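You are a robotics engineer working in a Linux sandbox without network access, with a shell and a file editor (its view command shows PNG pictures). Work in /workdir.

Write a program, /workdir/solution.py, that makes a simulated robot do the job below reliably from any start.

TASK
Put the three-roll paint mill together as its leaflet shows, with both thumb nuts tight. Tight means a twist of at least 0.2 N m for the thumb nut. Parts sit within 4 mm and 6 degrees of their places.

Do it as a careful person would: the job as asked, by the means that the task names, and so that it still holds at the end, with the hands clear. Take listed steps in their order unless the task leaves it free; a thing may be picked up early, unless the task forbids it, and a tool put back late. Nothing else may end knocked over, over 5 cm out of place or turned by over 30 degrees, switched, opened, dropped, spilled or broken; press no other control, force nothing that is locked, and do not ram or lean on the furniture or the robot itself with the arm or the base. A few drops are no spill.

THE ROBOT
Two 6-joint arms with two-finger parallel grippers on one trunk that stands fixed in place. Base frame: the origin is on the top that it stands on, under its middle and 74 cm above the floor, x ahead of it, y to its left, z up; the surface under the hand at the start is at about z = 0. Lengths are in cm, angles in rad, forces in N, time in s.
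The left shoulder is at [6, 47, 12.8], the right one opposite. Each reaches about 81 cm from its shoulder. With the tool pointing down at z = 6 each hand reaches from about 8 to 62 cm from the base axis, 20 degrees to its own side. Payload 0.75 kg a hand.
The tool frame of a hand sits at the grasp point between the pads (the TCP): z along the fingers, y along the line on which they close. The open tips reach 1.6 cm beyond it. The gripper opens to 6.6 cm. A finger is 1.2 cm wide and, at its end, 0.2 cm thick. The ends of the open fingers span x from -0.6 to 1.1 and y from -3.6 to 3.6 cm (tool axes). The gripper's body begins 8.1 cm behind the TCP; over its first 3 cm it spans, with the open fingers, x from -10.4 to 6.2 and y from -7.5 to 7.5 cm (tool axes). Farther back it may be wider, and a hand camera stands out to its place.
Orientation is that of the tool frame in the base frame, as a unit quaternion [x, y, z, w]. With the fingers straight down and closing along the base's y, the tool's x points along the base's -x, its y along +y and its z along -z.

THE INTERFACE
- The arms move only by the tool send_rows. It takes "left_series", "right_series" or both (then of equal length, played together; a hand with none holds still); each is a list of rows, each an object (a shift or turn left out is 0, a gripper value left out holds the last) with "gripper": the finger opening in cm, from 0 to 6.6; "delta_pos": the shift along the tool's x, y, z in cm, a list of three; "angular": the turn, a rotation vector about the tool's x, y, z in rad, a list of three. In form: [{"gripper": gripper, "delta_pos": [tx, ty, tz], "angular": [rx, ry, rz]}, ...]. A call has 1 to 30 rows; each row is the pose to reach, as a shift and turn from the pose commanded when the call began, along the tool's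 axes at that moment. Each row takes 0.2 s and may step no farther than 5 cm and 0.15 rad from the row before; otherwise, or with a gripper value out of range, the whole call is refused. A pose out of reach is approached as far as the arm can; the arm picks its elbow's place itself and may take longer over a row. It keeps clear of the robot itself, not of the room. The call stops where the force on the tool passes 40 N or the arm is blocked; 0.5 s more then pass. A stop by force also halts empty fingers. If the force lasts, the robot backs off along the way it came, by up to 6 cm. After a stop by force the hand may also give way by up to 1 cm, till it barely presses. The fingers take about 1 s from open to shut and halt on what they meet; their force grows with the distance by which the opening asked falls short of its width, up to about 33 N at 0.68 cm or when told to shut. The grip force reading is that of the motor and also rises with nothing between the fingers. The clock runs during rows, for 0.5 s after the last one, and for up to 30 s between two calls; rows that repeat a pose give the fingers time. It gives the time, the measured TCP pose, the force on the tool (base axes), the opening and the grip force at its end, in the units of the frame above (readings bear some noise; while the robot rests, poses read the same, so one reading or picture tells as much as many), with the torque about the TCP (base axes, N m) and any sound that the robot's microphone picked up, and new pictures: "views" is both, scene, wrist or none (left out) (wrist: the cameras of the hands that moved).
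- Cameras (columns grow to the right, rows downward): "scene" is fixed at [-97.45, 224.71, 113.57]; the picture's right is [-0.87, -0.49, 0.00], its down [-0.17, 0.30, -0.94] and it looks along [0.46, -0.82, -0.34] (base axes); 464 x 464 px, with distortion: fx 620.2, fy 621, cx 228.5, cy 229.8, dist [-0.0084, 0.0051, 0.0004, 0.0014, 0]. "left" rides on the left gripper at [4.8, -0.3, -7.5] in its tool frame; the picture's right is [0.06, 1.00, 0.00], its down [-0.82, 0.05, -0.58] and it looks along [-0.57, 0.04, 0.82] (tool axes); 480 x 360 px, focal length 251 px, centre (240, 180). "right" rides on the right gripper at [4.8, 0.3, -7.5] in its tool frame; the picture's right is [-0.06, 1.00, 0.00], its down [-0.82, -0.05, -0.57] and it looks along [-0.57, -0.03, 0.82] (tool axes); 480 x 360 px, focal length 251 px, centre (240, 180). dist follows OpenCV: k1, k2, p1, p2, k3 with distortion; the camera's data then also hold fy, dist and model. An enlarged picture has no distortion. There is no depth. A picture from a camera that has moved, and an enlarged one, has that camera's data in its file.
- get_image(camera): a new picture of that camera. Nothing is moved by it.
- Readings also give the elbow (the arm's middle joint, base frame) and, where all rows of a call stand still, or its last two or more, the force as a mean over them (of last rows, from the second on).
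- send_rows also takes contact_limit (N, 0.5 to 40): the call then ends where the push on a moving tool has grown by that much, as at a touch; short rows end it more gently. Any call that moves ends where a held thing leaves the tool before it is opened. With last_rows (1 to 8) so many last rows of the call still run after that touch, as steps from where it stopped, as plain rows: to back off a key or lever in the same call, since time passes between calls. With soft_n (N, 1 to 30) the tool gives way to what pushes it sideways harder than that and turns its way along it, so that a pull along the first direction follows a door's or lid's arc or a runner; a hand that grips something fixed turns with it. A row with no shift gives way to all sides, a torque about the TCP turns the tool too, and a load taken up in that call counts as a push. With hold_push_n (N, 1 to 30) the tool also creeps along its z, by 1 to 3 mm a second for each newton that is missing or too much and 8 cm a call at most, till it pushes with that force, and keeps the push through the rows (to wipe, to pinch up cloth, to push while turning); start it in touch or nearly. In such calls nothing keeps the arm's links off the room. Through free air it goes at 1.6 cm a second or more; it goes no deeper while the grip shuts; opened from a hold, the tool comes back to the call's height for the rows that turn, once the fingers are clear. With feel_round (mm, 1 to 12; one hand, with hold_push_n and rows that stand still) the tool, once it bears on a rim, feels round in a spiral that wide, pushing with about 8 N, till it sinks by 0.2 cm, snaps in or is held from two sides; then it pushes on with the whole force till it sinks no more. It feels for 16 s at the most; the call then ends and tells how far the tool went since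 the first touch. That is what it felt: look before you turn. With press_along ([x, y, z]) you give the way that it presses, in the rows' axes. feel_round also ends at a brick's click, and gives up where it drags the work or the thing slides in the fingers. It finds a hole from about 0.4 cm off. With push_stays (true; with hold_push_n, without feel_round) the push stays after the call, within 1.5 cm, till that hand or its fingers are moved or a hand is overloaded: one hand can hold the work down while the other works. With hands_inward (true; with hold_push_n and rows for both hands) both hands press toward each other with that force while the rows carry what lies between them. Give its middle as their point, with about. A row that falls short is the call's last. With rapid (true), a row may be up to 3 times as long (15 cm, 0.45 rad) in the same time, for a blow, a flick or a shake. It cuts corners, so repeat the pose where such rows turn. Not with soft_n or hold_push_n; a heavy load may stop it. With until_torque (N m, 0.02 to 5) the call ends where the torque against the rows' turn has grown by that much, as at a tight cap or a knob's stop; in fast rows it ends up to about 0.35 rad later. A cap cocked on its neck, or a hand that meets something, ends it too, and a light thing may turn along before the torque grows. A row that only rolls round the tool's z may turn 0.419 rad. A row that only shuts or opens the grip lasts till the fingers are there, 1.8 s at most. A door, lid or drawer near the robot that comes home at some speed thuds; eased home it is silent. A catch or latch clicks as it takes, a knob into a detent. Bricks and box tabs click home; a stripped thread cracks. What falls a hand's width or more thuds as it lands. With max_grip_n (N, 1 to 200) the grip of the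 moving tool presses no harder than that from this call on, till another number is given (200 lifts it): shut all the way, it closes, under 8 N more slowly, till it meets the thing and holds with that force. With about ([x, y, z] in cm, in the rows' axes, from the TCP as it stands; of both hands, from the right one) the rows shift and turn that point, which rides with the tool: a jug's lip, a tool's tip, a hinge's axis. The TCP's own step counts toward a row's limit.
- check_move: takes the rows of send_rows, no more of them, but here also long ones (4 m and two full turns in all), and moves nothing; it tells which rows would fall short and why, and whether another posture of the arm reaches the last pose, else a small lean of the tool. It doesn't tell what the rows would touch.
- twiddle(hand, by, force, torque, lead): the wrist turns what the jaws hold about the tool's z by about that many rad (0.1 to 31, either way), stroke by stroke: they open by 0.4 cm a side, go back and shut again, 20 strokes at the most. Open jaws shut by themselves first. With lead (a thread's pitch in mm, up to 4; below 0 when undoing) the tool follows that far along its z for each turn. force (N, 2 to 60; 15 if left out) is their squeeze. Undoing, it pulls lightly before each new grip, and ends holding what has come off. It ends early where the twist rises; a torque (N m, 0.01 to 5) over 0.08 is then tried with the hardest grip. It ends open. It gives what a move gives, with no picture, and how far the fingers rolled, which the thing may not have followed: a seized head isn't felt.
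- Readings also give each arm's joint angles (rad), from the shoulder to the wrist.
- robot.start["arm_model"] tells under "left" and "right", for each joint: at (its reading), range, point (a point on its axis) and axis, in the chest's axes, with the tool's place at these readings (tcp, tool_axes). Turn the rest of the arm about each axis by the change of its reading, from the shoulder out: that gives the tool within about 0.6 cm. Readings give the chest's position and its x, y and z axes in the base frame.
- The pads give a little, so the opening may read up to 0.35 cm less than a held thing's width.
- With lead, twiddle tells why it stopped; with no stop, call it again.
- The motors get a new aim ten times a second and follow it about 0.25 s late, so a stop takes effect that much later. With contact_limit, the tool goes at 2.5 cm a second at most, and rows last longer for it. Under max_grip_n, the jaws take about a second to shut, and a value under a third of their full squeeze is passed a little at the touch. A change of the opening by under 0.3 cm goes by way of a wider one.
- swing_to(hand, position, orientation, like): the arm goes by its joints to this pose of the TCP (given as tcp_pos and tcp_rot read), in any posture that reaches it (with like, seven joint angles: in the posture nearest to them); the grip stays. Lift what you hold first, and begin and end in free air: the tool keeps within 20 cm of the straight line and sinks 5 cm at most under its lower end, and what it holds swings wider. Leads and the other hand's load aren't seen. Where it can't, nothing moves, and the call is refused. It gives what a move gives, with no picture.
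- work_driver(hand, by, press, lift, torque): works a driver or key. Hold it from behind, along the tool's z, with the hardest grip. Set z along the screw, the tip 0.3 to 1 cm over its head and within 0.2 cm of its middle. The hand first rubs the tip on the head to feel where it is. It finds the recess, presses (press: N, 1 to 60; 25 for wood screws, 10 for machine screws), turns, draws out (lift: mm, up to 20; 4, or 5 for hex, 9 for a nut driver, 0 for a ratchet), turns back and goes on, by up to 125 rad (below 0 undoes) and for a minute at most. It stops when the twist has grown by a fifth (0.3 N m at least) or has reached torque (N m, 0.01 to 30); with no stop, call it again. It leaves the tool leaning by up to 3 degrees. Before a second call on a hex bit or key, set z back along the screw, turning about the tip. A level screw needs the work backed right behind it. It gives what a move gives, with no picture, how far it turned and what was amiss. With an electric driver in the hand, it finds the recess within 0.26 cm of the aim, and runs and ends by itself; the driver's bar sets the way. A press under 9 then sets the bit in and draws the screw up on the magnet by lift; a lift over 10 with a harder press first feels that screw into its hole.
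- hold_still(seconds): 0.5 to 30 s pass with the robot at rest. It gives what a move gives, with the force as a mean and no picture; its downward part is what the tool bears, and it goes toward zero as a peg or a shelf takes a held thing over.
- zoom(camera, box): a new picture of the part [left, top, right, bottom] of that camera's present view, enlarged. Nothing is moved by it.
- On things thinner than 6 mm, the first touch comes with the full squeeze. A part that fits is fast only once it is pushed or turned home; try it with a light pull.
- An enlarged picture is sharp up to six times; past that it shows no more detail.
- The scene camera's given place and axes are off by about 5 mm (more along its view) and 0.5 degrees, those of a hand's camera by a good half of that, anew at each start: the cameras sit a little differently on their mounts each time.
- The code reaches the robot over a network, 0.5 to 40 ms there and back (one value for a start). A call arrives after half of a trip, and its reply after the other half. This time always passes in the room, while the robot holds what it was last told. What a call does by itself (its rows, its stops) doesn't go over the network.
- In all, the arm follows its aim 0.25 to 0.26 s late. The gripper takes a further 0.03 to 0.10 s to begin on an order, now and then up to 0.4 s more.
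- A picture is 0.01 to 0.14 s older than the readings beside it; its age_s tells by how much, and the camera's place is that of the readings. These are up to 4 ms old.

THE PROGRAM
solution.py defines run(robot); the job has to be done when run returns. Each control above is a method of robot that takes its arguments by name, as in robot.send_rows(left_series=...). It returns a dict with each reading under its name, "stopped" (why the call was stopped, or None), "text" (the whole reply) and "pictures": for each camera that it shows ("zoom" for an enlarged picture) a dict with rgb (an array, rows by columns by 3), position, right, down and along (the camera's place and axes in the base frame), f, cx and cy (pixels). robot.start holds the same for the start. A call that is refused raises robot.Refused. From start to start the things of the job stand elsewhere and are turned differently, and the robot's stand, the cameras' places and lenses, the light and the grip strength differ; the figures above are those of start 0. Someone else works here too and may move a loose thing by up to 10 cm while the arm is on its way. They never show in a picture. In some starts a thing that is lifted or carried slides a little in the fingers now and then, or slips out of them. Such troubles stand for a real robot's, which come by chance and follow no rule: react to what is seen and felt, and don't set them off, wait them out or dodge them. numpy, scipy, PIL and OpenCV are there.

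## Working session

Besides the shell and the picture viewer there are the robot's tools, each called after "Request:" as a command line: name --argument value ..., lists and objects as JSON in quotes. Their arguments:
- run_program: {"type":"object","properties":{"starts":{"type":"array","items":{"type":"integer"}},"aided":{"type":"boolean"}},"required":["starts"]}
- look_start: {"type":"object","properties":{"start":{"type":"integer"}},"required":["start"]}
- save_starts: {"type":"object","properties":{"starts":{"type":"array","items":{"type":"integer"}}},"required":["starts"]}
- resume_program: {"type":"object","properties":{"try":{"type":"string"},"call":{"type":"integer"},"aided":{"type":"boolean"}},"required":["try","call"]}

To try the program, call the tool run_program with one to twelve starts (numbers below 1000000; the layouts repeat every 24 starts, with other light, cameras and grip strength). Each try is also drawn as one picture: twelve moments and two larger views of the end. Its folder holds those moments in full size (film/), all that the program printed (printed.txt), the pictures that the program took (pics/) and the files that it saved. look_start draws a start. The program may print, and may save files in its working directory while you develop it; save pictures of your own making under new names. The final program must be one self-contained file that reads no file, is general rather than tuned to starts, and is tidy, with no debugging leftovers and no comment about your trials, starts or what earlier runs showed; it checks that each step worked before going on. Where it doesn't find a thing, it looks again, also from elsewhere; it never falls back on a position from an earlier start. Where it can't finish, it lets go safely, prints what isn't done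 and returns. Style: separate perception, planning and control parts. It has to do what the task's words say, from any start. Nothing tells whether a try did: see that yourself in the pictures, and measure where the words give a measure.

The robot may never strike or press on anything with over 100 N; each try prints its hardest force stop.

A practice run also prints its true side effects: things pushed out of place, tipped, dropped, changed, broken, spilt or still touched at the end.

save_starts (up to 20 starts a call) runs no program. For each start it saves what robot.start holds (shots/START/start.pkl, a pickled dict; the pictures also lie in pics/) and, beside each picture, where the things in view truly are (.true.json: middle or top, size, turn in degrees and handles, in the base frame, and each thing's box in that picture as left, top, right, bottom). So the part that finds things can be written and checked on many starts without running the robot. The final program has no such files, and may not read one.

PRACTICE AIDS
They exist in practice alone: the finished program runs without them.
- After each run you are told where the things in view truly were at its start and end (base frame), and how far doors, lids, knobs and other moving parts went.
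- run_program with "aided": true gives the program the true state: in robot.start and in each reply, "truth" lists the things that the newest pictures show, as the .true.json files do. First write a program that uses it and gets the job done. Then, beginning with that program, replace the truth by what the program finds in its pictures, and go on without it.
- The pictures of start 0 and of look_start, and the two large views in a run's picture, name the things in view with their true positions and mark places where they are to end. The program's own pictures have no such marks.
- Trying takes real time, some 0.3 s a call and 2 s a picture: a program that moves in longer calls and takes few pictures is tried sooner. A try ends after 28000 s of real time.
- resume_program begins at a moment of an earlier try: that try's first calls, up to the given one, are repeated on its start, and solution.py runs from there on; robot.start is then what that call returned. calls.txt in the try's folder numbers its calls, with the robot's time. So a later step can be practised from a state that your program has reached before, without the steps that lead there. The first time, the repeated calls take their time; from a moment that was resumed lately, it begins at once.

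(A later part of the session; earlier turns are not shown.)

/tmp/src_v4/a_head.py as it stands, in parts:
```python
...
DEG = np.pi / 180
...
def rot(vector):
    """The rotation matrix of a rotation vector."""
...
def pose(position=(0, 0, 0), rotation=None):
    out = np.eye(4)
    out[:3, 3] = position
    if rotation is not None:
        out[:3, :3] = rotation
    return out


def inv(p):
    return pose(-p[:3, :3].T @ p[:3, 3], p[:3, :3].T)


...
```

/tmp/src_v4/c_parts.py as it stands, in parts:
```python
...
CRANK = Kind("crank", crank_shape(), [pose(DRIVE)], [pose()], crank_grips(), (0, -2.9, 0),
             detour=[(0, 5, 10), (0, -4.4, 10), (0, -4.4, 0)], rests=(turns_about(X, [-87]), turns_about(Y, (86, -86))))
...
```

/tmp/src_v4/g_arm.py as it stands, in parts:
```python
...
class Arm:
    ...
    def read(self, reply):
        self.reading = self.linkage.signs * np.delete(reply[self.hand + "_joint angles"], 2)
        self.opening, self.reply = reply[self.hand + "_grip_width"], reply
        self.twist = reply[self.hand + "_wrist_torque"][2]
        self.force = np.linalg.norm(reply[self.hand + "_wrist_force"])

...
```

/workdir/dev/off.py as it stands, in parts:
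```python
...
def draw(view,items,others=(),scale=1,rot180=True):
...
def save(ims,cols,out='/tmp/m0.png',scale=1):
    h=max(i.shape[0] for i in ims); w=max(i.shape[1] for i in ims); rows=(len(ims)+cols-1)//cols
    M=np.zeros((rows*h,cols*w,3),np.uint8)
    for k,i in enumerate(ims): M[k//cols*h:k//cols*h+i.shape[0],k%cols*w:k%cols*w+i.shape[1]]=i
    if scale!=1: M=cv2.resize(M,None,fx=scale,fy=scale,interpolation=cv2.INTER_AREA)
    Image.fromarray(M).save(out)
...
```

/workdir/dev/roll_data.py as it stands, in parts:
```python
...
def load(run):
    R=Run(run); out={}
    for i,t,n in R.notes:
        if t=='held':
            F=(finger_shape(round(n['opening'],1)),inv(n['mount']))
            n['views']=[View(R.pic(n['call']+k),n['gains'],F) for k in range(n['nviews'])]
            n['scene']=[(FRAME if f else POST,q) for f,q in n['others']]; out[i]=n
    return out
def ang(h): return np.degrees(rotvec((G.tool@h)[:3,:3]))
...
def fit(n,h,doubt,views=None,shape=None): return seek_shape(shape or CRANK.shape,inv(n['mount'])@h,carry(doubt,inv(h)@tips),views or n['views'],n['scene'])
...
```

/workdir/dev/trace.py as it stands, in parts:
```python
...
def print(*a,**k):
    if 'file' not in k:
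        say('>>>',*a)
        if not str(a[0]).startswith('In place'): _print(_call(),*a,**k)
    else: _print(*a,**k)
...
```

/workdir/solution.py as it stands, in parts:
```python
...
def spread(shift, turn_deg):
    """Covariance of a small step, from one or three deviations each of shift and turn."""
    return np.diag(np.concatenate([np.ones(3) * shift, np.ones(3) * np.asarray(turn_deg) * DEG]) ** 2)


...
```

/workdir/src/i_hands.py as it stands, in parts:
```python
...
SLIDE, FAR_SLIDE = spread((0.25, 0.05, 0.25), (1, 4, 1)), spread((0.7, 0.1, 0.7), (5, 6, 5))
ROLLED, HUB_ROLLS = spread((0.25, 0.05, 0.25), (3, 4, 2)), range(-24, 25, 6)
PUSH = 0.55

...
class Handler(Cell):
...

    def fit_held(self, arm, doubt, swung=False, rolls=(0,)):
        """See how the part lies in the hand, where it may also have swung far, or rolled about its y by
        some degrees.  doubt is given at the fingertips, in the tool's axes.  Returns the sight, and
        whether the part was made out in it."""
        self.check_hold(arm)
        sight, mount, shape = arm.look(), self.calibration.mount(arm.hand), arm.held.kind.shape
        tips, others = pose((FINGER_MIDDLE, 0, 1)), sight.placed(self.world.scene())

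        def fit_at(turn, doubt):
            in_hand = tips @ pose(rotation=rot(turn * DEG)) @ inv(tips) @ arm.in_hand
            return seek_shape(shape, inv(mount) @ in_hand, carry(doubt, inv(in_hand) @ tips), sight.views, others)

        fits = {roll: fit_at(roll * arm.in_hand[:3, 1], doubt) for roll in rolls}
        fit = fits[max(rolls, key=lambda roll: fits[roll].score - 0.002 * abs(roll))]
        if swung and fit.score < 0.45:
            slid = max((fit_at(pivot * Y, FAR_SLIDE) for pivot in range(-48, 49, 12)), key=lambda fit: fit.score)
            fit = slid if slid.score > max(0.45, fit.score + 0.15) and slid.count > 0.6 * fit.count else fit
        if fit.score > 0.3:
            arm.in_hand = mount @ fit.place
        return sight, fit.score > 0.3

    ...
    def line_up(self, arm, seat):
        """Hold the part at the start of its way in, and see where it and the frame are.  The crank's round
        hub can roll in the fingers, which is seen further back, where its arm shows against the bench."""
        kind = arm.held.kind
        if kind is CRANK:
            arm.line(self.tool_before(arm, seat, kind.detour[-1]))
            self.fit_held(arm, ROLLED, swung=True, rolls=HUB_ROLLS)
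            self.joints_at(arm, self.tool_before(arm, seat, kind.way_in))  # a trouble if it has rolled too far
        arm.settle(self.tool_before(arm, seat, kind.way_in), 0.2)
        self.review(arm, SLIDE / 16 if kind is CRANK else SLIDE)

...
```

Request:
run_program --starts '[6001,6004]' --aided true

```text
start 6001: the program ran to its end; ended at 648 s after 417 calls; force stops 0; side effects: none; picture: runs/072_start6001/film.png
truly, at the start (base frame, cm): two-gear roll middle [34.9, 17.5, 3.4], turned -90.0 degrees; brass-gear roll middle [19.3, 17.3, 2.3], turned -128.0 degrees; black-gear roll middle [42.1, 17.8, 3.4], turned -90.0 degrees; bearing comb middle [20.3, -22.7, 1.9], turned 158.0 degrees; bearing comb middle [16.7, 4.8, 1.9], turned 65.0 degrees; steel hopper middle [35.6, -43.5, 2.0], turned 171.0 degrees; steel apron chute middle [53.6, -36.2, 0.9], turned 120.0 degrees; roll mill crank middle [33.4, -34.0, 5.1], turned 90.0 degrees; thumb nut middle [22.0, -37.4, 0.8], turned 43.0 degrees; thumb nut middle [17.1, -6.7, 0.8], turned -86.0 degrees; leaflet middle [57.7, -3.4, 13.3], turned -88.0 degrees; piston middle [32.4, 32.5, 4.1], turned -90.0 degrees; palm knob middle [23.9, 34.0, 1.2], turned 90.0 degrees; steel barrel middle [33.4, 40.5, 3.1], turned -90.0 degrees; brass screw cap middle [24.4, 41.0, 0.8], turned 90.0 degrees
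truly, at the end (base frame, cm): two-gear roll middle [34.9, 17.5, 3.4], turned -90.0 degrees; brass-gear roll middle [19.3, 17.3, 2.3], turned -128.0 degrees; black-gear roll middle [42.1, 17.8, 3.4], turned -90.0 degrees; bearing comb middle [20.3, -22.7, 1.9], turned 158.0 degrees; bearing comb middle [16.7, 4.8, 1.9], turned 65.0 degrees; steel hopper middle [35.6, -43.5, 2.0], turned 171.0 degrees; steel apron chute middle [53.6, -36.2, 0.9], turned 120.0 degrees; roll mill crank middle [41.4, -15.2, 5.1], turned 92.0 degrees; thumb nut middle [22.0, -37.4, 0.8], turned 43.0 degrees; thumb nut middle [17.1, -6.7, 0.8], turned -86.0 degrees; steel barrel middle [33.4, 40.5, 3.1], turned -90.0 degrees; brass screw cap middle [24.4, 41.0, 0.8], turned 90.0 degrees; piston middle [32.4, 32.5, 4.1], turned -90.0 degrees; leaflet middle [59.8, 53.0, 13.3], turned -90.0 degrees; palm knob middle [23.9, 34.0, 1.2], turned 90.0 degrees; tube socket middle [40.9, 72.0, 2.1], turned -90.0 degrees
128 crank in, roll -11.0 [41.4, -15.2, 5.1] y85 t90
189 crank in, roll 20.0 [41.4, -15.2, 5.1] y90 t90
247 crank in, roll 0 [41.4, -15.2, 5.1] y76 t90
304 crank in, roll 7.0 [41.4, -15.2, 5.1] y91 t90
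337 Trouble: test
414 crank in, roll -15.0 [41.4, -15.2, 5.1] y92 t90
417 Not done: two-gear roll, brass-gear roll, black-gear roll, bearing comb, bearing comb, thumb nut, thumb nut, hopper, apron chute, crank
417 cpu 85

start 6004: the program ran to its end; ended at 632 s after 420 calls; force stops 0; side effects: none; picture: runs/072_start6004/film.png
truly, at the start (base frame, cm): two-gear roll middle [34.9, 12.5, 3.4], turned -90.0 degrees; brass-gear roll middle [20.2, 4.5, 2.3], turned -24.0 degrees; black-gear roll middle [53.2, 6.7, 2.0], turned -96.0 degrees; bearing comb middle [22.1, -44.7, 1.9], turned 179.0 degrees; bearing comb middle [12.3, -11.1, 1.9], turned -62.0 degrees; steel hopper middle [46.9, -9.5, 2.0], turned -104.0 degrees; steel apron chute middle [51.5, -52.0, 0.9], turned -117.0 degrees; roll mill crank middle [33.4, -39.0, 5.1], turned 90.0 degrees; thumb nut middle [26.6, -20.5, 0.8], turned 121.0 degrees; piston middle [32.4, 27.5, 4.1], turned -90.0 degrees; palm knob middle [23.9, 29.0, 1.2], turned 90.0 degrees; leaflet middle [64.0, -11.4, 13.3], turned -92.0 degrees; steel barrel middle [33.4, 35.5, 3.1], turned -90.0 degrees; brass screw cap middle [24.4, 36.0, 0.8], turned 90.0 degrees
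truly, at the end (base frame, cm): two-gear roll middle [34.9, 12.5, 3.4], turned -90.0 degrees; brass-gear roll middle [20.2, 4.5, 2.3], turned -24.0 degrees; black-gear roll middle [53.2, 6.7, 2.0], turned -96.0 degrees; bearing comb middle [22.1, -44.7, 1.9], turned 179.0 degrees; bearing comb middle [12.3, -11.1, 1.9], turned -62.0 degrees; steel hopper middle [46.9, -9.5, 2.0], turned -104.0 degrees; steel apron chute middle [51.5, -52.0, 0.9], turned -117.0 degrees; roll mill crank middle [41.4, -20.2, 5.1], turned 101.0 degrees; thumb nut middle [14.2, -20.5, 0.8], turned -76.0 degrees; thumb nut middle [26.6, -20.5, 0.8], turned 121.0 degrees; steel barrel middle [33.4, 35.5, 3.1], turned -90.0 degrees; brass screw cap middle [24.4, 36.0, 0.8], turned 90.0 degrees; leaflet middle [59.8, 48.0, 13.3], turned -90.0 degrees; piston middle [32.4, 27.5, 4.1], turned -90.0 degrees; palm knob middle [23.9, 29.0, 1.2], turned 90.0 degrees
123 crank in, roll 11.0 [41.4, -20.2, 5.1] y96 t90
184 crank in, roll -20.0 [41.4, -20.2, 5.1] y96 t90
239 crank in, roll 0 [41.4, -20.2, 5.1] y100 t90
304 crank in, roll -7.0 [41.4, -20.2, 5.1] y34 t90
337 Trouble: test
417 crank in, roll 15.0 [41.4, -20.2, 5.1] y101 t90
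420 Not done: two-gear roll, brass-gear roll, black-gear roll, bearing comb, bearing comb, thumb nut, thumb nut, hopper, apron chute, crank
420 cpu 83
```

```bash
cd /workdir; for s in 6001 6004; do echo == $s; grep "ROLL\|in hand\|held\|rub\|>>>\|STOP\|SEAT\|unsettled" runs/072_start$s/trace.txt | awk '/held/{h=$3" "$(NF-1)" "$NF; next} /in hand/{print $0, h; next} {print substr($0,1,90)}' | cut -c1-120; done
```

```text
== 6001
74 ROLL -11.0
94      in hand [ 0.3 10.8  0. ] bench [-0.3  0.8  0.1] s0.75 y-129 t90
97      in hand [-7.  -0.1  0.2] bench [-7.9 -0.3 -1. ] s0.55 y-176 t89
100      in hand [-7.2  7.8 -0.1] bench [-0.4  7.7 -0.5] s0.47 y146 t97
102      in hand [-7.2  7.8 -0.1] bench [-0.2  0.1 -0.6] s0.66 y110 t97
102  SEAT short 0.0 [0.71 0.29 1.7  0.   0.97 2.29]
109     rub [-0.28 -1.43  0.15] -> [ 0.   -1.78 -0.07] [6.0, 4.4, -4.4]
110      in hand [-4.   7.8  0.2] bench [ 2.5 -0.1 -0. ] s0.71 y134 t94
115     rub [ 0.07 -0.56  0.05] -> [-0.04 -0.67 -0.2 ] [4.7, 5.4, -2.2]
116      in hand [-3.5  7.8  0.2] bench [ 0.   0.  -0.1] s0.85 y176 t90
120      in hand [-4.3  7.8  0.1] bench [-1.8  0.3 -0.8] s0.89 y-179 t90
128 >>> crank in, roll -11.0 [41.4, -15.2, 5.1] y85 t90
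134 ROLL 20.0
152      in hand [  0.  -20.2  -0.1] bench [ 0.5 -0.9 -0.6] s0.69 y52 t90
154      in hand [ 0.9 -0.2 -0.2] bench [ 0.6 -0.5 -1. ] s0.52 y-2 t90
157      in hand [  0.2 -20.7  -0.4] bench [ -0.8 -20.4  -0.9] s0.31 y-3 t89
161      in hand [  0.2 -20.7  -0.4] bench [ 0.   0.2 -0.4] s0.61 y-153 t90
161  SEAT short 0.0 [0.62 0.62 1.18 0.21 1.64 2.17]
172     rub [ 0.01 -1.64 -0.08] -> [-0.12 -1.84 -0.23] [4.5, 2.8, -4.3]
173      in hand [  0.2 -20.7  -0.4] bench [ 0.  -0.  -0.7] s0.48 y-137 t89
181      in hand [  0.1 -20.7  -0.4] bench [-0.4  0.4 -1.1] s0.51 y-136 t89
189 >>> crank in, roll 20.0 [41.4, -15.2, 5.1] y90 t90
215      in hand [ 0.6 -0.2 -0. ] bench [ 0.7  0.1 -0.7] s0.77 y89 t90
217      in hand [ 0.6 -0.7 -0.1] bench [-0.5 -0.6 -0.8] s0.66 y-71 t89
220      in hand [ 0.8 -0.   0.1] bench [ 0.3  0.8 -0.2] s0.33 y-134 t90
223      in hand [ 0.7 -0.   0.1] bench [-0.3  0.1 -0.8] s0.78 y-75 t89
223  SEAT short 0.0 [ 0.72  0.42  1.48 -0.01  1.25  2.31]
232     rub [-0.02 -1.52  0.17] -> [-0.04 -1.45 -0.24] [7.3, 6.1, -3.8]
233      in hand [ 1.3 -0.   0.1] bench [ 0.7  0.2 -0.9] s0.90 y51 t91
238      in hand [-0.4 -0.   0.1] bench [-2.3  0.4 -0.8] s0.93 y-8 t90
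247 >>> crank in, roll 0 [41.4, -15.2, 5.1] y76 t90
253 ROLL 7.0
272      in hand [-0.1 -8.9 -0.1] bench [-0.2 -2.3 -1.3] s0.59 y-5 t90
274      in hand [-0.  -2.  -0.1] bench [ 0.1 -0.6 -0.7] s0.52 y-1 t90
277      in hand [  0. -11.  -0.] bench [-0.  -8.8 -0.2] s0.34 y-2 t90
279      in hand [  0.1 -11.   -0. ] bench [ 0.6  0.1 -0.6] s0.58 y27 t90
279  SEAT short 0.0 [0.66 0.52 1.33 0.13 1.44 2.21]
284     unsettled 0.12 [ 0.02  0.15 -0.1 ] [0.66 0.52 1.33 0.12 1.44 2.22]
288     rub [-0.09 -1.65  0.08] -> [-0.05 -1.69 -0.25] [8.6, 7.0, -3.0]
289      in hand [  1.2 -11.   -0.1] bench [ 0.5  0.6 -0.7] s0.46 y1 t90
296      in hand [  1.7 -11.   -0.2] bench [-0.5  1.1 -0.9] s0.62 y-6 t90
304 >>> crank in, roll 7.0 [41.4, -15.2, 5.1] y91 t90
310 ROLL -15.0
328      in hand [ 0.  15.5 -0.1] bench [ 0.3  1.8 -0.7] s0.67 y173 t90
331      in hand [ 1.2  0.9 -0. ] bench [ 1.  -0.  -0.6] s0.55 y-178 t89
334      in hand [ 0.1 15.5 -0.2] bench [-1.1 14.4 -0.8] s0.49 y-173 t88
337      in hand [ 0.1 15.6 -0.2] bench [-0.2  0.2 -0.2] s0.61 y-35 t90
337 >>> Trouble: test
341      in hand [ 0.  15.7 -0.2] bench [-50.6   6.4   6.1] s0.49 y-92 t40
382      in hand [   0.1   79.8 -161.3] bench [-91.    5.7  -5.1] s0.60 y-96 t3
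385      in hand [  -0.    74.8 -163.6] bench [ 3.4  0.6 -0.9] s0.69 y102 t94
388      in hand [  -0.3   73.5 -163.2] bench [ 0.7 -0.7 -0.3] s0.36 y50 t90
390      in hand [  -0.2   73.2 -163.3] bench [ 0.3  0.1 -0.1] s0.71 y-163 t90
390  SEAT short 0.0 [ 0.4   0.28  1.97  1.12  0.86 -1.91]
399     rub [ 0.02 -1.33  0.18] -> [-0.08 -1.41 -0.09] [2.5, 0.6, 2.7]
400      in hand [  -0.3   72.2 -163.6] bench [ 0.4  0.3 -0.8] s0.68 y125 t91
407      in hand [  -0.3   70.9 -164.2] bench [ 0.8 -0.1 -0.9] s0.56 y134 t90
414 >>> crank in, roll -15.0 [41.4, -15.2, 5.1] y92 t90
417 >>> Not done: two-gear roll, brass-gear roll, black-gear roll, bearing comb, bearing c
417 >>> cpu 85
== 6004
74 ROLL 11.0
94      in hand [  0.1 -11.2   0.2] bench [ 0.5 -0.6  0.2] s0.70 y-112 t90
97      in hand [-0.2 -0.3  0. ] bench [-1.   0.4 -0.2] s0.59 y-7 t89
100      in hand [  0.1 -11.3   0.1] bench [  0.2 -11.2   0.5] s0.40 y-1 t90
103      in hand [  0.1 -11.3   0.1] bench [0.1 0.2 0.2] s0.64 y-147 t90
103  SEAT short 0.0 [0.56 0.47 1.41 0.11 1.43 2.11]
109     rub [-0.04 -1.5   0.11] -> [ 0.01 -1.34 -0.1 ] [7.8, 5.2, -3.4]
110      in hand [  0.  -11.4   0.1] bench [-0.  -0.1  1. ] s0.59 y-34 t90
115      in hand [  0.6 -11.4   0. ] bench [-0.2  0.4  0.3] s0.69 y-20 t90
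123 >>> crank in, roll 11.0 [41.4, -20.2, 5.1] y96 t90
129 ROLL -20.0
151      in hand [ 0.3 20.3  0.1] bench [0.1 1.6 0.4] s0.75 y-169 t90
153      in hand [0.7 0.7 0.1] bench [0.3 0.1 0.4] s0.60 y-179 t90
156      in hand [ 0.5 21.2 -0.2] bench [-0.3 20.5 -0.3] s0.70 y-179 t90
159      in hand [ 0.5 21.2 -0.2] bench [-0.1 -0.2  0.7] s0.71 y-35 t90
159  SEAT short 0.0 [ 0.73  0.19  1.87 -0.34  0.83  2.49]
166     rub [ 0.12 -1.65  0.17] -> [ 0.07 -1.77 -0.15] [2.5, 0.5, -1.3]
167      in hand [ 0.5 21.3 -0.2] bench [-0.5  0.6  0.3] s0.69 y-123 t89
175      in hand [ 0.6 21.4 -0.2] bench [-0.3  0.4  0.1] s0.58 y-96 t90
184 >>> crank in, roll -20.0 [41.4, -20.2, 5.1] y96 t90
208      in hand [ 0.1  0.1 -0. ] bench [ 0.1 -0.  -0.1] s0.77 y-73 t90
210      in hand [ 0.7 -0.4 -0.1] bench [ 0.3 -0.3  0.4] s0.65 y-95 t89
213      in hand [ 0.1  0.1 -0.1] bench [-0.8  0.8  0.2] s0.40 y-110 t89
216      in hand [ 0.1  0.1 -0.1] bench [0.1 0.3 0.6] s0.76 y-90 t90
216  SEAT short 0.0 [0.62 0.35 1.59 0.   1.2  2.17]
222     rub [-0.09 -1.58  0.16] -> [ 0.   -1.67 -0.17] [5.6, 3.8, -2.5]
223      in hand [ 0.   0.1 -0.1] bench [-0.5  0.4  0.5] s0.92 y-94 t89
230      in hand [ 0.1  0.1 -0.1] bench [-0.7  0.4  0. ] s0.91 y-92 t89
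239 >>> crank in, roll 0 [41.4, -20.2, 5.1] y100 t90
245 ROLL -7.0
268      in hand [-6.2  7.1  0.3] bench [-5.9  0.9  0.2] s0.64 y-179 t90
270      in hand [-9.3  0.1  0.9] bench [-3.3 -0.3  0.3] s0.49 y148 t96
273      in hand [-6.7  9.7  0.7] bench [2.6 9.7 1.6] s0.45 y144 t99
275      in hand [-6.9  9.6  0.7] bench [-0.5  0.1 -0.1] s0.67 y114 t96
275  SEAT short 0.0 [ 0.61  0.24  1.79 -0.01  0.92  2.2 ]
284     rub [ 0.02 -1.04  0.3 ] -> [ 0.08 -1.53 -0.04] [5.6, 2.1, -1.8]
286     rub [-0.02 -0.82  0.32] -> [ 0.1  -1.34 -0.02] [6.4, 1.1, -1.7]
287      in hand [-3.1  9.6  1.1] bench [3.1 0.3 0.9] s0.76 y122 t94
295      in hand [-2.2  9.6  1.1] bench [0.1 0.6 0.5] s0.92 y169 t91
304 >>> crank in, roll -7.0 [41.4, -20.2, 5.1] y34 t90
310 ROLL 15.0
329      in hand [  0.5 -15.   -0.2] bench [ 0.3 -0.3 -0.1] s0.72 y-143 t90
331      in hand [ 1.1  0.  -0.1] bench [ 0.7 -0.4  0.1] s0.53 y-1 t90
334      in hand [  0.5 -15.   -0.4] bench [ -0.5 -15.4   0.2] s0.38 y-3 t89
337      in hand [  0.5 -15.1  -0.4] bench [0.3 0.1 0.3] s0.64 y-164 t90
337 >>> Trouble: test
342      in hand [  0.6 -15.2  -0.4] bench [-48.4  -8.2  -7.4] s0.48 y-85 t42
381      in hand [-46.2  -0.6  -0. ] bench [-86.6  -5.7   6. ] s0.61 y-82 t3
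384      in hand [-47.1  -0.5   0.1] bench [-2.4  0.5  0.6] s0.67 y-74 t88
387      in hand [-47.2  -0.8   0.1] bench [-0.   0.1  0.4] s0.59 y66 t91
389      in hand [-47.2  -0.7   0.1] bench [-0.1  0.2  0.6] s0.60 y79 t91
389  SEAT short 0.0 [0.27 0.29 1.96 1.04 0.97 1.18]
397     rub [ 0.04 -1.49 -0.1 ] -> [ 0.05 -1.73 -0.07] [4.0, -0.4, 2.7]
398      in hand [-47.2  -0.7   0.1] bench [0.  0.9 0. ] s0.68 y110 t91
409      in hand [-47.3  -0.7   0.1] bench [-0.4  0.3  0.3] s0.74 y81 t91
417 >>> crank in, roll 15.0 [41.4, -20.2, 5.1] y101 t90
420 >>> Not done: two-gear roll, brass-gear roll, black-gear roll, bearing comb, bearing c
420 >>> cpu 83
```

```bash
cd /workdir; cat > /tmp/t5.py <<'E'
exec(open('/workdir/dev/roll_data.py').read())
ims=[]
for run,calls in (('072_start6001',(100,157,220,277,334)),('072_start6004',(100,156,213,273,334))):
    S=load(run)
    for i in calls:
        n=S[i]; h=n['after']; a=ang(h); out=[]
        for p in (-14,-7,0,7,14):
            f=fit(n,tips@pose(rotation=rot(Y*p*DEG))@inv(tips)@h,ROLLED); b=ang(n['mount']@f.place); out.append('%3d:%5.1f,%5.1f(%.2f,%d)'%(p,b[0],b[1],f.score,f.count))
        print(run[-4:],i,a.round(),*out)
        if run[-4:]+str(i) in('6001100','6004273','6001220','6001277'): ims.append(draw(n['views'][0],[(CRANK.shape,inv(n['mount'])@h)],n['scene'],scale=3,rot180=False)[60:600,500:950])
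save(ims,4)
E
python3 /tmp/t5.py
```

```text
6001 100 [-7.  8. -0.] -14:-21.3,  7.9(0.14,37)  -7: -8.6,  6.5(0.58,59)   0: -7.5,  7.4(0.63,57)   7: -7.0,  7.6(0.64,59)  14:  0.6, 10.9(0.73,68)
6001 157 [  0. -21.  -0.] -14: -9.9,-19.5(0.39,63)  -7: -6.6,-17.6(0.42,68)   0:  0.1,-20.4(0.64,76)   7:  0.3,-20.5(0.63,78)  14:  7.7,-24.4(0.44,87)
6001 220 [ 1. -0.  0.] -14: -8.4, -1.1(0.62,58)  -7: -7.7,  1.6(0.63,61)   0:  0.8, -0.0(0.72,65)   7:  1.0, -0.1(0.73,66)  14: 12.1, -0.9(0.54,78)
6001 277 [  0. -11.  -0.] -14: -9.3, -8.8(0.47,54)  -7: -7.3, -7.8(0.53,61)   0:  0.1,-11.3(0.66,70)   7:  0.3,-11.4(0.66,70)  14:  9.9,-14.3(0.43,84)
6001 334 [ 0. 16. -0.] -14: -8.9, 13.0(0.49,57)  -7: -7.4, 12.8(0.52,62)   0:  0.1, 15.7(0.66,75)   7:  0.3, 15.8(0.68,71)  14: 11.9, 19.4(0.38,81)
6004 100 [  0. -11.   0.] -14: -9.2, -9.5(0.47,62)  -7: -6.4, -8.1(0.57,64)   0:  0.1,-11.3(0.64,74)   7:  0.3,-11.4(0.64,75)  14: 11.7,-15.8(0.38,91)
6004 156 [ 0. 21. -0.] -14: -6.0, 18.2(0.49,75)  -7: -5.6, 20.3(0.50,82)   0:  0.8, 22.1(0.72,81)   7:  1.0, 22.2(0.72,81)  14:  1.1, 22.2(0.71,83)
6004 213 [ 0.  0. -0.] -14: -7.7, -1.0(0.54,62)  -7: -6.7, -1.0(0.64,61)   0:  0.1,  0.1(0.74,71)   7:  0.3,  0.1(0.75,71)  14:  9.5, -0.8(0.52,82)
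6004 273 [-7. 10.  1.] -14:-21.4,  9.6(0.11,38)  -7: -7.5,  8.9(0.64,59)   0: -6.7,  9.3(0.69,59)   7:  0.1, 13.1(0.74,71)  14:  0.2, 13.2(0.74,74)
6004 334 [  0. -15.  -0.] -14: -8.5,-12.9(0.46,63)  -7: -7.0,-13.2(0.50,69)   0:  0.5,-15.2(0.65,77)   7:  0.7,-15.3(0.66,77)  14:  8.3,-19.6(0.44,90)
```

View /tmp/m0.png

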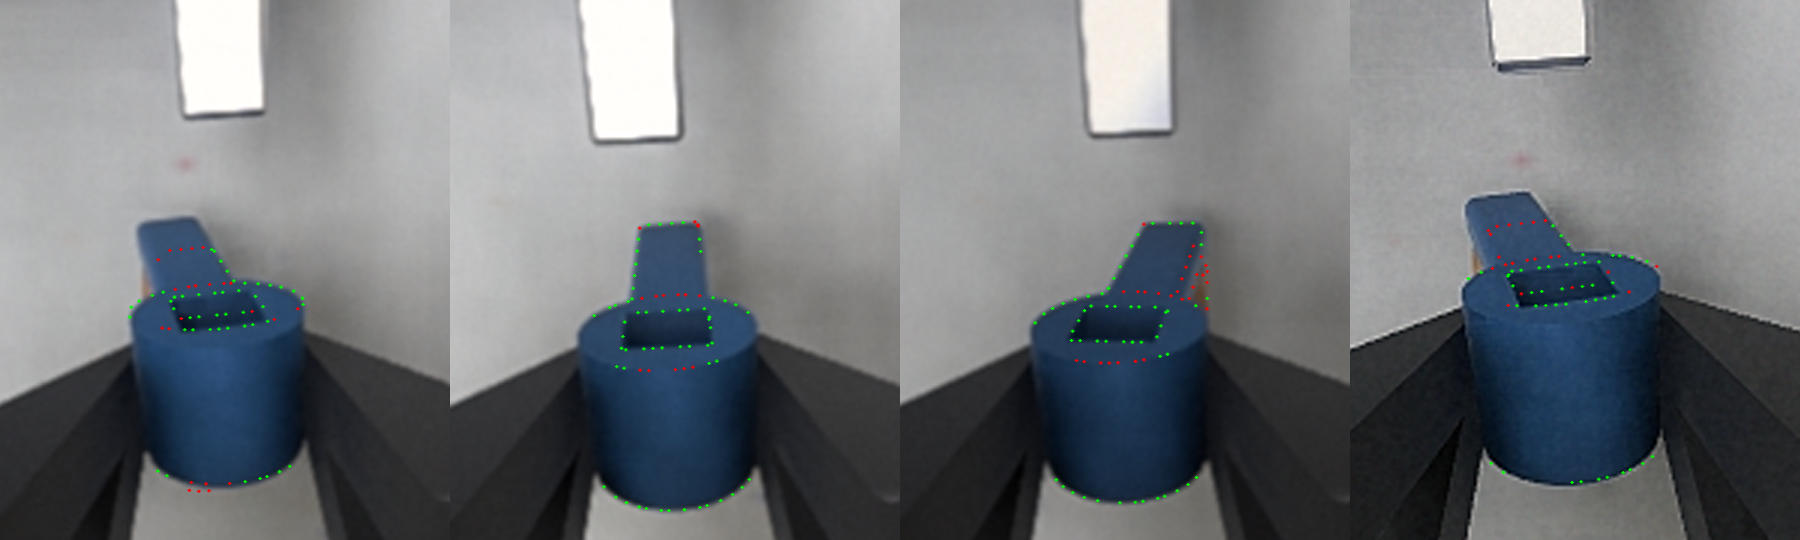

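```bash
cd /workdir; python3 - <<'E'
def sub(path,a,b):
    s=open(path).read(); assert s.count(a)==1,(path,a); open(path,'w').write(s.replace(a,b))
P='src/i_hands.py'
sub(P,'''ROLLED, HUB_ROLLS = spread((0.25, 0.05, 0.25), (3, 4, 2)), range(-24, 25, 6)
''','''ROLLED = spread((0.25, 0.05, 0.25), (3, 4, 2))
HUB_TURNS = [(pitch, roll, 0) for pitch in (-12, 0, 12) for roll in range(-24, 25, 6)]
''')
sub(P,'''    def fit_held(self, arm, doubt, swung=False, rolls=(0,)):
        """See how the part lies in the hand, where it may also have swung far, or rolled about its y by
        some degrees.  doubt is given at the fingertips, in the tool's axes.  Returns the sight, and
        whether the part was made out in it."""
''','''    def fit_held(self, arm, doubt, swung=False, turns=((0, 0, 0),)):
        """See how the part lies in the hand, where it may also have swung far, or made one of some turns
        (degrees about its axes).  doubt is given at the fingertips, in the tool's axes.  Returns the
        sight, and whether the part was made out in it."""
''')
sub(P,'''        fits = {roll: fit_at(roll * arm.in_hand[:3, 1], doubt) for roll in rolls}
        fit = fits[max(rolls, key=lambda roll: fits[roll].score - 0.002 * abs(roll))]
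''','''        fits = {turn: fit_at(arm.in_hand[:3, :3] @ turn, doubt) for turn in turns}
        fit = fits[max(turns, key=lambda turn: fits[turn].score - 0.002 * np.linalg.norm(turn))]
''')
sub(P,'rolls=HUB_ROLLS','turns=HUB_TURNS')
E
sed -i 's/rolls=0/turns=0/' dev/trace.py dev/x_roll.py
cat > /tmp/t6.py <<'E'
exec(open('/workdir/dev/roll_data.py').read())
for run,calls in (('072_start6001',(100,157,220,277,334,388)),('072_start6004',(100,156,213,273,334,387))):
    S=load(run)
    for i in calls:
        n=S[i]; h=n['before']; t=time.time()
        fits={turn:fit(n,tips@pose(rotation=rot(h[:3,:3]@turn*DEG))@inv(tips)@h,ROLLED) for turn in HUB_TURNS}
        k=max(HUB_TURNS,key=lambda turn:fits[turn].score-0.002*np.linalg.norm(turn))
        print(run[-4:],i,ang(h).round(),'->',ang(n['mount']@fits[k].place).round(1),'%.2f'%fits[k].score,k,'was',ang(n['after']).round(1),'%.1fs'%(time.time()-t))
E
python3 /tmp/t6.py; python3 dev/build.py; python3 -m py_compile solution.py; diff /tmp/final_v4.py solution.py; awk 'length>120' solution.py; python3 -m pyflakes solution.py 2>&1 | head -3; cp solution.py /tmp/final_v5.py; cp -r src /tmp/src_v5
```

```text
6001 100 [-7. -0.  0.] -> [ 0.5 11.1 -0.5] 0.72 (12, 12, 0) was [-7.2  7.8 -0.1] 0.8s
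6001 157 [ 1. -0. -0.] -> [  0.2 -20.7  -0.4] 0.67 (0, -24, 0) was [  0.2 -20.7  -0.4] 0.9s
6001 220 [ 1. -1. -0.] -> [ 0.8 -0.   0.1] 0.74 (0, 0, 0) was [ 0.8 -0.   0.1] 0.9s
6001 277 [-0. -2. -0.] -> [  0. -11.  -0.] 0.64 (0, -6, 0) was [  0. -11.  -0.] 0.9s
6001 334 [ 1.  1. -0.] -> [ 0.1 15.5 -0.2] 0.66 (0, 12, 0) was [ 0.1 15.5 -0.2] 0.9s
6001 388 [  -0.   75. -164.] -> [  -0.3   73.5 -163.2] 0.70 (0, 0, 0) was [  -0.3   73.5 -163.2] 1.1s
6004 100 [-0. -0.  0.] -> [  0.1 -11.3   0.1] 0.64 (0, -12, 0) was [  0.1 -11.3   0.1] 0.9s
6004 156 [1. 1. 0.] -> [ 0.5 21.2 -0.2] 0.72 (0, 12, 0) was [ 0.5 21.2 -0.2] 0.9s
6004 213 [ 1. -0. -0.] -> [ 0.1  0.1 -0.1] 0.75 (0, 0, 0) was [ 0.1  0.1 -0.1] 0.9s
6004 273 [-9.  0.  1.] -> [ 0.1 13.   0.4] 0.75 (12, 6, 0) was [-6.7  9.7  0.7] 0.9s
6004 334 [ 1.  0. -0.] -> [  0.5 -15.   -0.4] 0.65 (0, -12, 0) was [  0.5 -15.   -0.4] 1.1s
6004 387 [-47.  -1.   0.] -> [-47.2  -0.8   0.1] 0.68 (0, 0, 0) was [-47.2  -0.8   0.1] 0.8s
364c364
<     return Shape([Cylinder(1, -2.0, 0, 1.1, BLUE), box((-0.6, 0.6), (-0.88, -0.21), (-4.97, -0.9), BLUE),
---
>     return Shape([Cylinder(1, -2.0, 0, 1.1, BLUE), box((-0.52, 0.52), (-0.88, -0.21), (-4.97, -0.9), BLUE),
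366c366
<                   box((-0.56, 0.56), (-2.01, 0.01), (-0.56, 0.56), HOLE, 0.5)])
---
>                   box((-0.54, 0.54), (-2.01, 0.01), (-0.54, 0.54), HOLE, 0.5)])
1621c1621,1622
<     """A resting pose, tipped a little if the tool is then more upright.  The part falls back by itself."""
---
>     """A resting pose, tipped a little if the tool is then more upright, and further only if the tool
>     would be too flat otherwise.  The part falls back by itself."""
1623c1624
<     tip = rot(unit(np.cross(tool[:3, 2], -Z)) * np.clip(slant(tool) - 0.65, 0, EASE))
---
>     tip = rot(unit(np.cross(tool[:3, 2], -Z)) * np.clip(slant(tool) - 0.65, 0, max(EASE, slant(tool) - 0.86)))
2086a2088,2089
> ROLLED = spread((0.25, 0.05, 0.25), (3, 4, 2))
> HUB_TURNS = [(pitch, roll, 0) for pitch in (-12, 0, 12) for roll in range(-24, 25, 6)]
2133,2135c2136,2139
<     def fit_held(self, arm, doubt, swung=False):
<         """See how the part lies in the hand, where it may also have swung far.  doubt is given at the
<         fingertips, in the tool's axes.  Returns the sight, and whether the part was made out in it."""
---
>     def fit_held(self, arm, doubt, swung=False, turns=((0, 0, 0),)):
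>         """See how the part lies in the hand, where it may also have swung far, or made one of some turns
>         (degrees about its axes).  doubt is given at the fingertips, in the tool's axes.  Returns the
>         sight, and whether the part was made out in it."""
2140,2141c2144,2145
<         def fit_at(pivot, doubt):
<             in_hand = tips @ pose(rotation=rot(Y * pivot * DEG)) @ inv(tips) @ arm.in_hand
---
>         def fit_at(turn, doubt):
>             in_hand = tips @ pose(rotation=rot(turn * DEG)) @ inv(tips) @ arm.in_hand
2144c2148,2149
<         fit = fit_at(0, doubt)
---
>         fits = {turn: fit_at(arm.in_hand[:3, :3] @ turn, doubt) for turn in turns}
>         fit = fits[max(turns, key=lambda turn: fits[turn].score - 0.002 * np.linalg.norm(turn))]
2146c2151
<             slid = max((fit_at(pivot, FAR_SLIDE) for pivot in range(-48, 49, 12)), key=lambda fit: fit.score)
---
>             slid = max((fit_at(pivot * Y, FAR_SLIDE) for pivot in range(-48, 49, 12)), key=lambda fit: fit.score)
2247a2253,2256
>     def tool_before(self, arm, seat, shift):
>         """The tool's pose in which the held part is at a shift from its seat."""
>         return self.calibration.frame() @ shifted(seat, shift) @ inv(arm.in_hand)
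> 
2251,2254d2259
< 
<         def tool(shift):
<             return self.calibration.frame() @ shifted(seat, shift) @ inv(arm.in_hand)
< 
2256,2260c2261
<         self.go(arm, self.joints_at(arm, *map(tool, lookouts)))
<         self.review(arm, SLIDE)
<         for shift in kind.detour[1:]:
<             arm.line(tool(shift))
<         arm.settle(tool(kind.way_in), 0.2)
---
>         self.go(arm, self.joints_at(arm, *(self.tool_before(arm, seat, shift) for shift in lookouts)))
2261a2263,2276
>         for shift in kind.detour[1:-1]:
>             arm.line(self.tool_before(arm, seat, shift))
>         self.line_up(arm, seat)
> 
>     def line_up(self, arm, seat):
>         """Hold the part at the start of its way in, and see where it and the frame are.  The crank's round
>         hub can roll in the fingers, which is seen further back, where its arm shows against the bench."""
>         kind = arm.held.kind
>         if kind is CRANK:
>             arm.line(self.tool_before(arm, seat, kind.detour[-1]))
>             self.fit_held(arm, ROLLED, swung=True, turns=HUB_TURNS)
>             self.joints_at(arm, self.tool_before(arm, seat, kind.way_in))  # a trouble if it has rolled too far
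>         arm.settle(self.tool_before(arm, seat, kind.way_in), 0.2)
>         self.review(arm, SLIDE / 16 if kind is CRANK else SLIDE)
2318,2319c2333
<             arm.settle(shifted(aim, way) @ inv(arm.in_hand), 0.2)
<             self.review(arm, SLIDE)
---
>             self.line_up(arm, seat)
2549c2563
<         rank = np.argmin(np.maximum(slants, 0.9 + EASE))
---
>         rank = np.argmin(np.digitize(slants, (0.9 + EASE, 1.6)))  # the best of those that need little tipping
python3.13: No module named pyflakes
```

Request:
run_program --starts '[7003,7004,7005,7006]'

```text
start 7003: the program ran to its end; ended at 1394 s after 836 calls; force stops 0; side effects: none; picture: runs/073_start7003/film.png
truly, at the start (base frame, cm): two-gear roll middle [12.6, 15.6, 2.3], turned -136.0 degrees; brass-gear roll middle [27.7, 17.0, 3.4], turned -90.0 degrees; black-gear roll middle [42.2, 26.9, 2.0], turned -129.0 degrees; bearing comb middle [48.1, 6.5, 1.9], turned -7.0 degrees; bearing comb middle [21.5, -16.4, 1.9], turned -149.0 degrees; steel hopper middle [42.9, -24.8, 2.0], turned -77.0 degrees; steel apron chute middle [38.7, -49.1, 0.9], turned -8.0 degrees; roll mill crank middle [33.4, -34.0, 5.1], turned 90.0 degrees; thumb nut middle [36.2, -38.2, 0.8], turned 10.0 degrees; thumb nut middle [49.8, -25.1, 0.8], turned -99.0 degrees; steel barrel middle [33.4, 40.5, 3.1], turned -90.0 degrees; brass screw cap middle [24.4, 41.0, 0.8], turned 90.0 degrees; piston middle [32.4, 32.5, 4.1], turned -90.0 degrees; palm knob middle [23.9, 34.0, 1.2], turned 90.0 degrees; brass nozzle middle [23.9, 69.2, 2.9], turned -90.0 degrees; leaflet middle [59.7, 53.0, 13.3], turned -90.0 degrees
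truly, at the end (base frame, cm): two-gear roll middle [33.4, -4.1, 7.3], turned -90.0 degrees; brass-gear roll middle [37.5, -4.7, 7.3], turned -90.0 degrees; black-gear roll middle [29.3, -3.5, 7.3], turned -90.0 degrees; bearing comb middle [33.4, 1.6, 9.8], turned -90.0 degrees; bearing comb middle [33.4, -9.6, 9.8], turned -90.0 degrees; steel hopper middle [35.6, -3.9, 11.5], turned 90.0 degrees; steel apron chute middle [23.4, -4.0, 4.9], turned -90.0 degrees; roll mill crank middle [41.4, -15.2, 5.1], turned 86.0 degrees; thumb nut middle [31.4, -9.6, 11.3], turned 147.0 degrees; thumb nut middle [31.3, 1.6, 11.3], turned -107.0 degrees; steel barrel middle [33.4, 40.5, 3.1], turned -90.0 degrees; brass screw cap middle [24.4, 41.0, 0.8], turned 90.0 degrees; piston middle [32.4, 32.5, 4.1], turned -90.0 degrees; palm knob middle [23.9, 34.0, 1.2], turned 90.0 degrees; leaflet middle [59.7, 53.0, 13.3], turned -90.0 degrees; brass nozzle middle [23.9, 69.2, 2.9], turned -90.0 degrees
In place: two-gear roll
In place: brass-gear roll
In place: black-gear roll
In place: bearing comb
In place: bearing comb
In place: thumb nut
In place: thumb nut
In place: hopper
In place: apron chute
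In place: crank
The mill is put together and both nuts are tight.

start 7004: the program ran to its end; ended at 1572 s after 951 calls; force stops 0; side effects: none; picture: runs/073_start7004/film.png
truly, at the start (base frame, cm): two-gear roll middle [34.9, 17.5, 3.4], turned -90.0 degrees; brass-gear roll middle [10.9, 13.4, 2.3], turned 112.0 degrees; black-gear roll middle [31.8, -3.9, 3.2], turned -156.0 degrees; bearing comb middle [49.4, -12.3, 1.9], turned -179.0 degrees; bearing comb middle [27.1, -23.8, 1.9], turned -98.0 degrees; steel hopper middle [45.0, -25.3, 2.0], turned 35.0 degrees; steel apron chute middle [60.5, -45.0, 0.9], turned -64.0 degrees; roll mill crank middle [33.4, -34.0, 5.1], turned 90.0 degrees; thumb nut middle [34.8, -16.5, 0.8], turned 150.0 degrees; thumb nut middle [43.9, -38.8, 0.8], turned -95.0 degrees; piston middle [32.4, 32.5, 4.1], turned -90.0 degrees; leaflet middle [64.3, -6.0, 13.3], turned -90.0 degrees; steel barrel middle [33.4, 40.5, 3.1], turned -90.0 degrees; brass screw cap middle [24.4, 41.0, 0.8], turned 90.0 degrees
truly, at the end (base frame, cm): two-gear roll middle [33.4, -4.1, 7.3], turned -90.0 degrees; brass-gear roll middle [37.5, -4.5, 7.3], turned -90.0 degrees; black-gear roll middle [29.4, -3.5, 7.3], turned -90.0 degrees; bearing comb middle [33.4, 1.6, 9.8], turned -90.0 degrees; bearing comb middle [33.3, -9.6, 9.8], turned -90.0 degrees; steel hopper middle [35.6, -4.0, 11.5], turned 90.0 degrees; steel apron chute middle [23.4, -4.0, 4.9], turned -90.0 degrees; roll mill crank middle [41.4, -15.3, 5.1], turned 101.0 degrees; thumb nut middle [31.3, 1.6, 11.3], turned -108.0 degrees; thumb nut middle [31.3, -9.6, 11.3], turned -154.0 degrees; steel barrel middle [33.4, 40.5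, 3.1], turned -90.0 degrees; brass screw cap middle [24.4, 41.0, 0.8], turned 90.0 degrees; piston middle [32.4, 32.5, 4.1], turned -90.0 degrees; palm knob middle [23.9, 34.0, 1.2], turned 90.0 degrees; leaflet middle [59.8, 53.0, 13.3], turned -90.0 degrees
Trouble: the black-gear roll does not come out of the frame
In place: two-gear roll
In place: brass-gear roll
In place: black-gear roll
In place: bearing comb
In place: bearing comb
In place: thumb nut
In place: thumb nut
In place: hopper
In place: apron chute
In place: crank
The mill is put together and both nuts are tight.

start 7005: the program ran to its end; ended at 1415 s after 890 calls; force stops 0; side effects: none; picture: runs/073_start7005/film.png
truly, at the start (base frame, cm): two-gear roll middle [34.9, 17.5, 3.4], turned -90.0 degrees; brass-gear roll middle [15.2, -2.9, 2.3], turned -49.0 degrees; black-gear roll middle [47.5, -2.4, 2.0], turned -108.0 degrees; bearing comb middle [14.3, -24.3, 1.9], turned -95.0 degrees; bearing comb middle [34.8, -20.3, 1.9], turned -92.0 degrees; steel hopper middle [47.1, -23.8, 2.0], turned -119.0 degrees; steel apron chute middle [40.7, -47.8, 0.9], turned 48.0 degrees; roll mill crank middle [33.4, -34.0, 5.1], turned 90.0 degrees; thumb nut middle [24.4, -27.8, 0.8], turned 163.0 degrees; piston middle [32.4, 32.5, 4.1], turned -90.0 degrees; palm knob middle [23.9, 34.0, 1.2], turned 90.0 degrees; leaflet middle [64.9, -4.7, 13.3], turned -89.0 degrees; steel barrel middle [33.4, 40.5, 3.1], turned -90.0 degrees
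truly, at the end (base frame, cm): two-gear roll middle [33.4, -4.0, 7.3], turned -90.0 degrees; brass-gear roll middle [37.6, -4.6, 7.3], turned -90.0 degrees; black-gear roll middle [29.3, -3.4, 7.3], turned -90.0 degrees; bearing comb middle [33.4, -9.6, 9.8], turned -90.0 degrees; bearing comb middle [33.4, 1.6, 9.8], turned -90.0 degrees; steel hopper middle [35.6, -4.0, 11.5], turned 90.0 degrees; steel apron chute middle [23.4, -4.0, 4.9], turned -90.0 degrees; roll mill crank middle [41.4, -15.2, 5.1], turned 86.0 degrees; thumb nut middle [31.3, -9.6, 11.3], turned -107.0 degrees; thumb nut middle [31.3, 1.6, 11.3], turned 54.0 degrees; steel barrel middle [33.4, 40.5, 3.1], turned -90.0 degrees; brass screw cap middle [24.4, 41.0, 0.8], turned 90.0 degrees; piston middle [32.4, 32.5, 4.1], turned -90.0 degrees; leaflet middle [59.8, 53.0, 13.3], turned -90.0 degrees; palm knob middle [23.9, 34.0, 1.2], turned 90.0 degrees; brass nozzle middle [23.9, 69.2, 2.9], turned -90.0 degrees
In place: two-gear roll
In place: brass-gear roll
In place: black-gear roll
In place: bearing comb
In place: bearing comb
In place: thumb nut
Trouble: stopped in row 8 (right hand): the held thing left the tool
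In place: thumb nut
In place: hopper
In place: apron chute
In place: crank
The mill is put together and both nuts are tight.

start 7006: the program ran to its end; ended at 1546 s after 926 calls; force stops 0; side effects: none; picture: runs/073_start7006/film.png
truly, at the start (base frame, cm): two-gear roll middle [42.5, 26.0, 2.3], turned 177.0 degrees; brass-gear roll middle [44.3, 9.7, 2.3], turned -5.0 degrees; black-gear roll middle [19.9, 18.9, 2.0], turned 106.0 degrees; bearing comb middle [16.4, -14.3, 1.9], turned 130.0 degrees; bearing comb middle [29.5, -19.6, 1.9], turned 39.0 degrees; steel hopper middle [43.4, -20.3, 2.0], turned 155.0 degrees; steel apron chute middle [54.7, -40.7, 0.9], turned -118.0 degrees; roll mill crank middle [33.4, -34.0, 5.1], turned 90.0 degrees; thumb nut middle [40.0, -29.0, 0.8], turned -152.0 degrees; thumb nut middle [17.2, -37.4, 0.8], turned 13.0 degrees; piston middle [32.4, 32.5, 4.1], turned -90.0 degrees; palm knob middle [23.9, 34.0, 1.2], turned 90.0 degrees; leaflet middle [65.0, -2.3, 13.3], turned -91.0 degrees; steel barrel middle [33.4, 40.5, 3.1], turned -90.0 degrees
truly, at the end (base frame, cm): two-gear roll middle [33.4, -4.1, 7.3], turned -90.0 degrees; brass-gear roll middle [37.5, -4.6, 7.3], turned -90.0 degrees; black-gear roll middle [29.3, -3.5, 7.3], turned -90.0 degrees; bearing comb middle [33.4, -9.6, 9.8], turned -90.0 degrees; bearing comb middle [33.4, 1.6, 9.8], turned -90.0 degrees; steel hopper middle [35.7, -3.9, 11.5], turned 90.0 degrees; steel apron chute middle [23.4, -4.0, 4.9], turned -90.0 degrees; roll mill crank middle [41.4, -15.3, 5.1], turned 81.0 degrees; thumb nut middle [31.3, 1.6, 11.3], turned -23.0 degrees; thumb nut middle [31.4, -9.6, 11.3], turned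 43.0 degrees; steel barrel middle [33.4, 40.5, 3.1], turned -90.0 degrees; brass screw cap middle [24.4, 41.0, 0.8], turned 90.0 degrees; piston middle [32.4, 32.5, 4.1], turned -90.0 degrees; palm knob middle [23.9, 34.0, 1.2], turned 90.0 degrees; leaflet middle [59.7, 53.0, 13.3], turned -90.0 degrees
In place: two-gear roll
Trouble: a move leads out of the left arm's reach
In place: brass-gear roll
In place: black-gear roll
In place: bearing comb
In place: bearing comb
In place: thumb nut
In place: thumb nut
In place: hopper
In place: apron chute
In place: crank
The mill is put together and both nuts are tight.
```

View /workdir/runs/070_start5008/film.png

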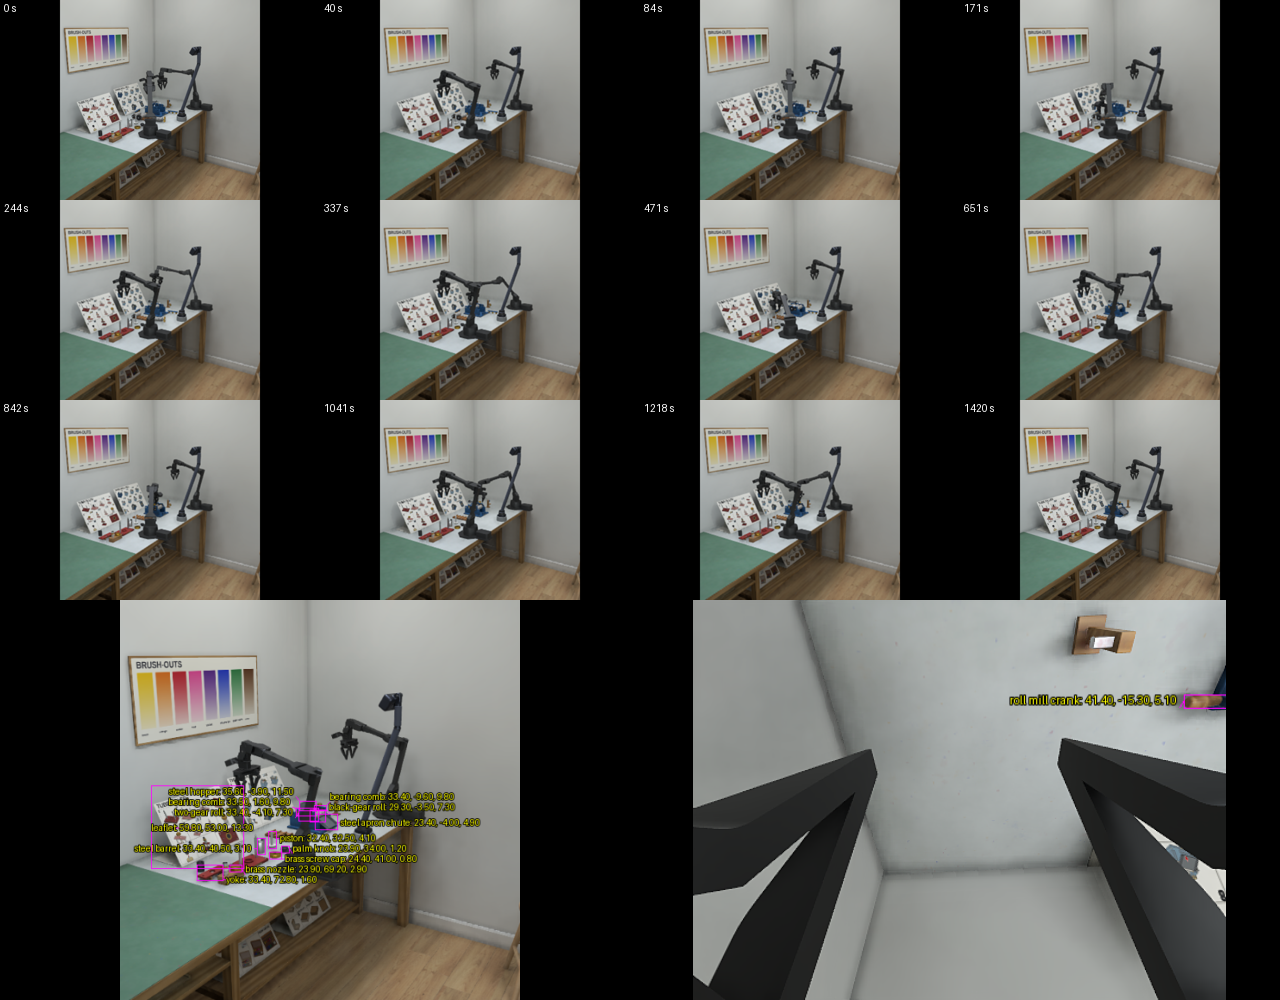

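```bash
cd /workdir; python3 - <<'E'
from PIL import Image, ImageDraw
import glob
fs=[f for f in sorted(glob.glob('runs/070_start5008/pics/*.png')) if 'zoom' not in f][-6:]
W=Image.new('RGB',(480*3,360*2))
for i,f in enumerate(fs):
    im=Image.open(f).convert('RGB').resize((480,360)).rotate(180); ImageDraw.Draw(im).text((5,5),f.split('/')[-1],fill=(255,255,0)); W.paste(im,((i%3)*480,(i//3)*360))
W.save('/tmp/m5008.png')
E
```

```text
(no output)
```

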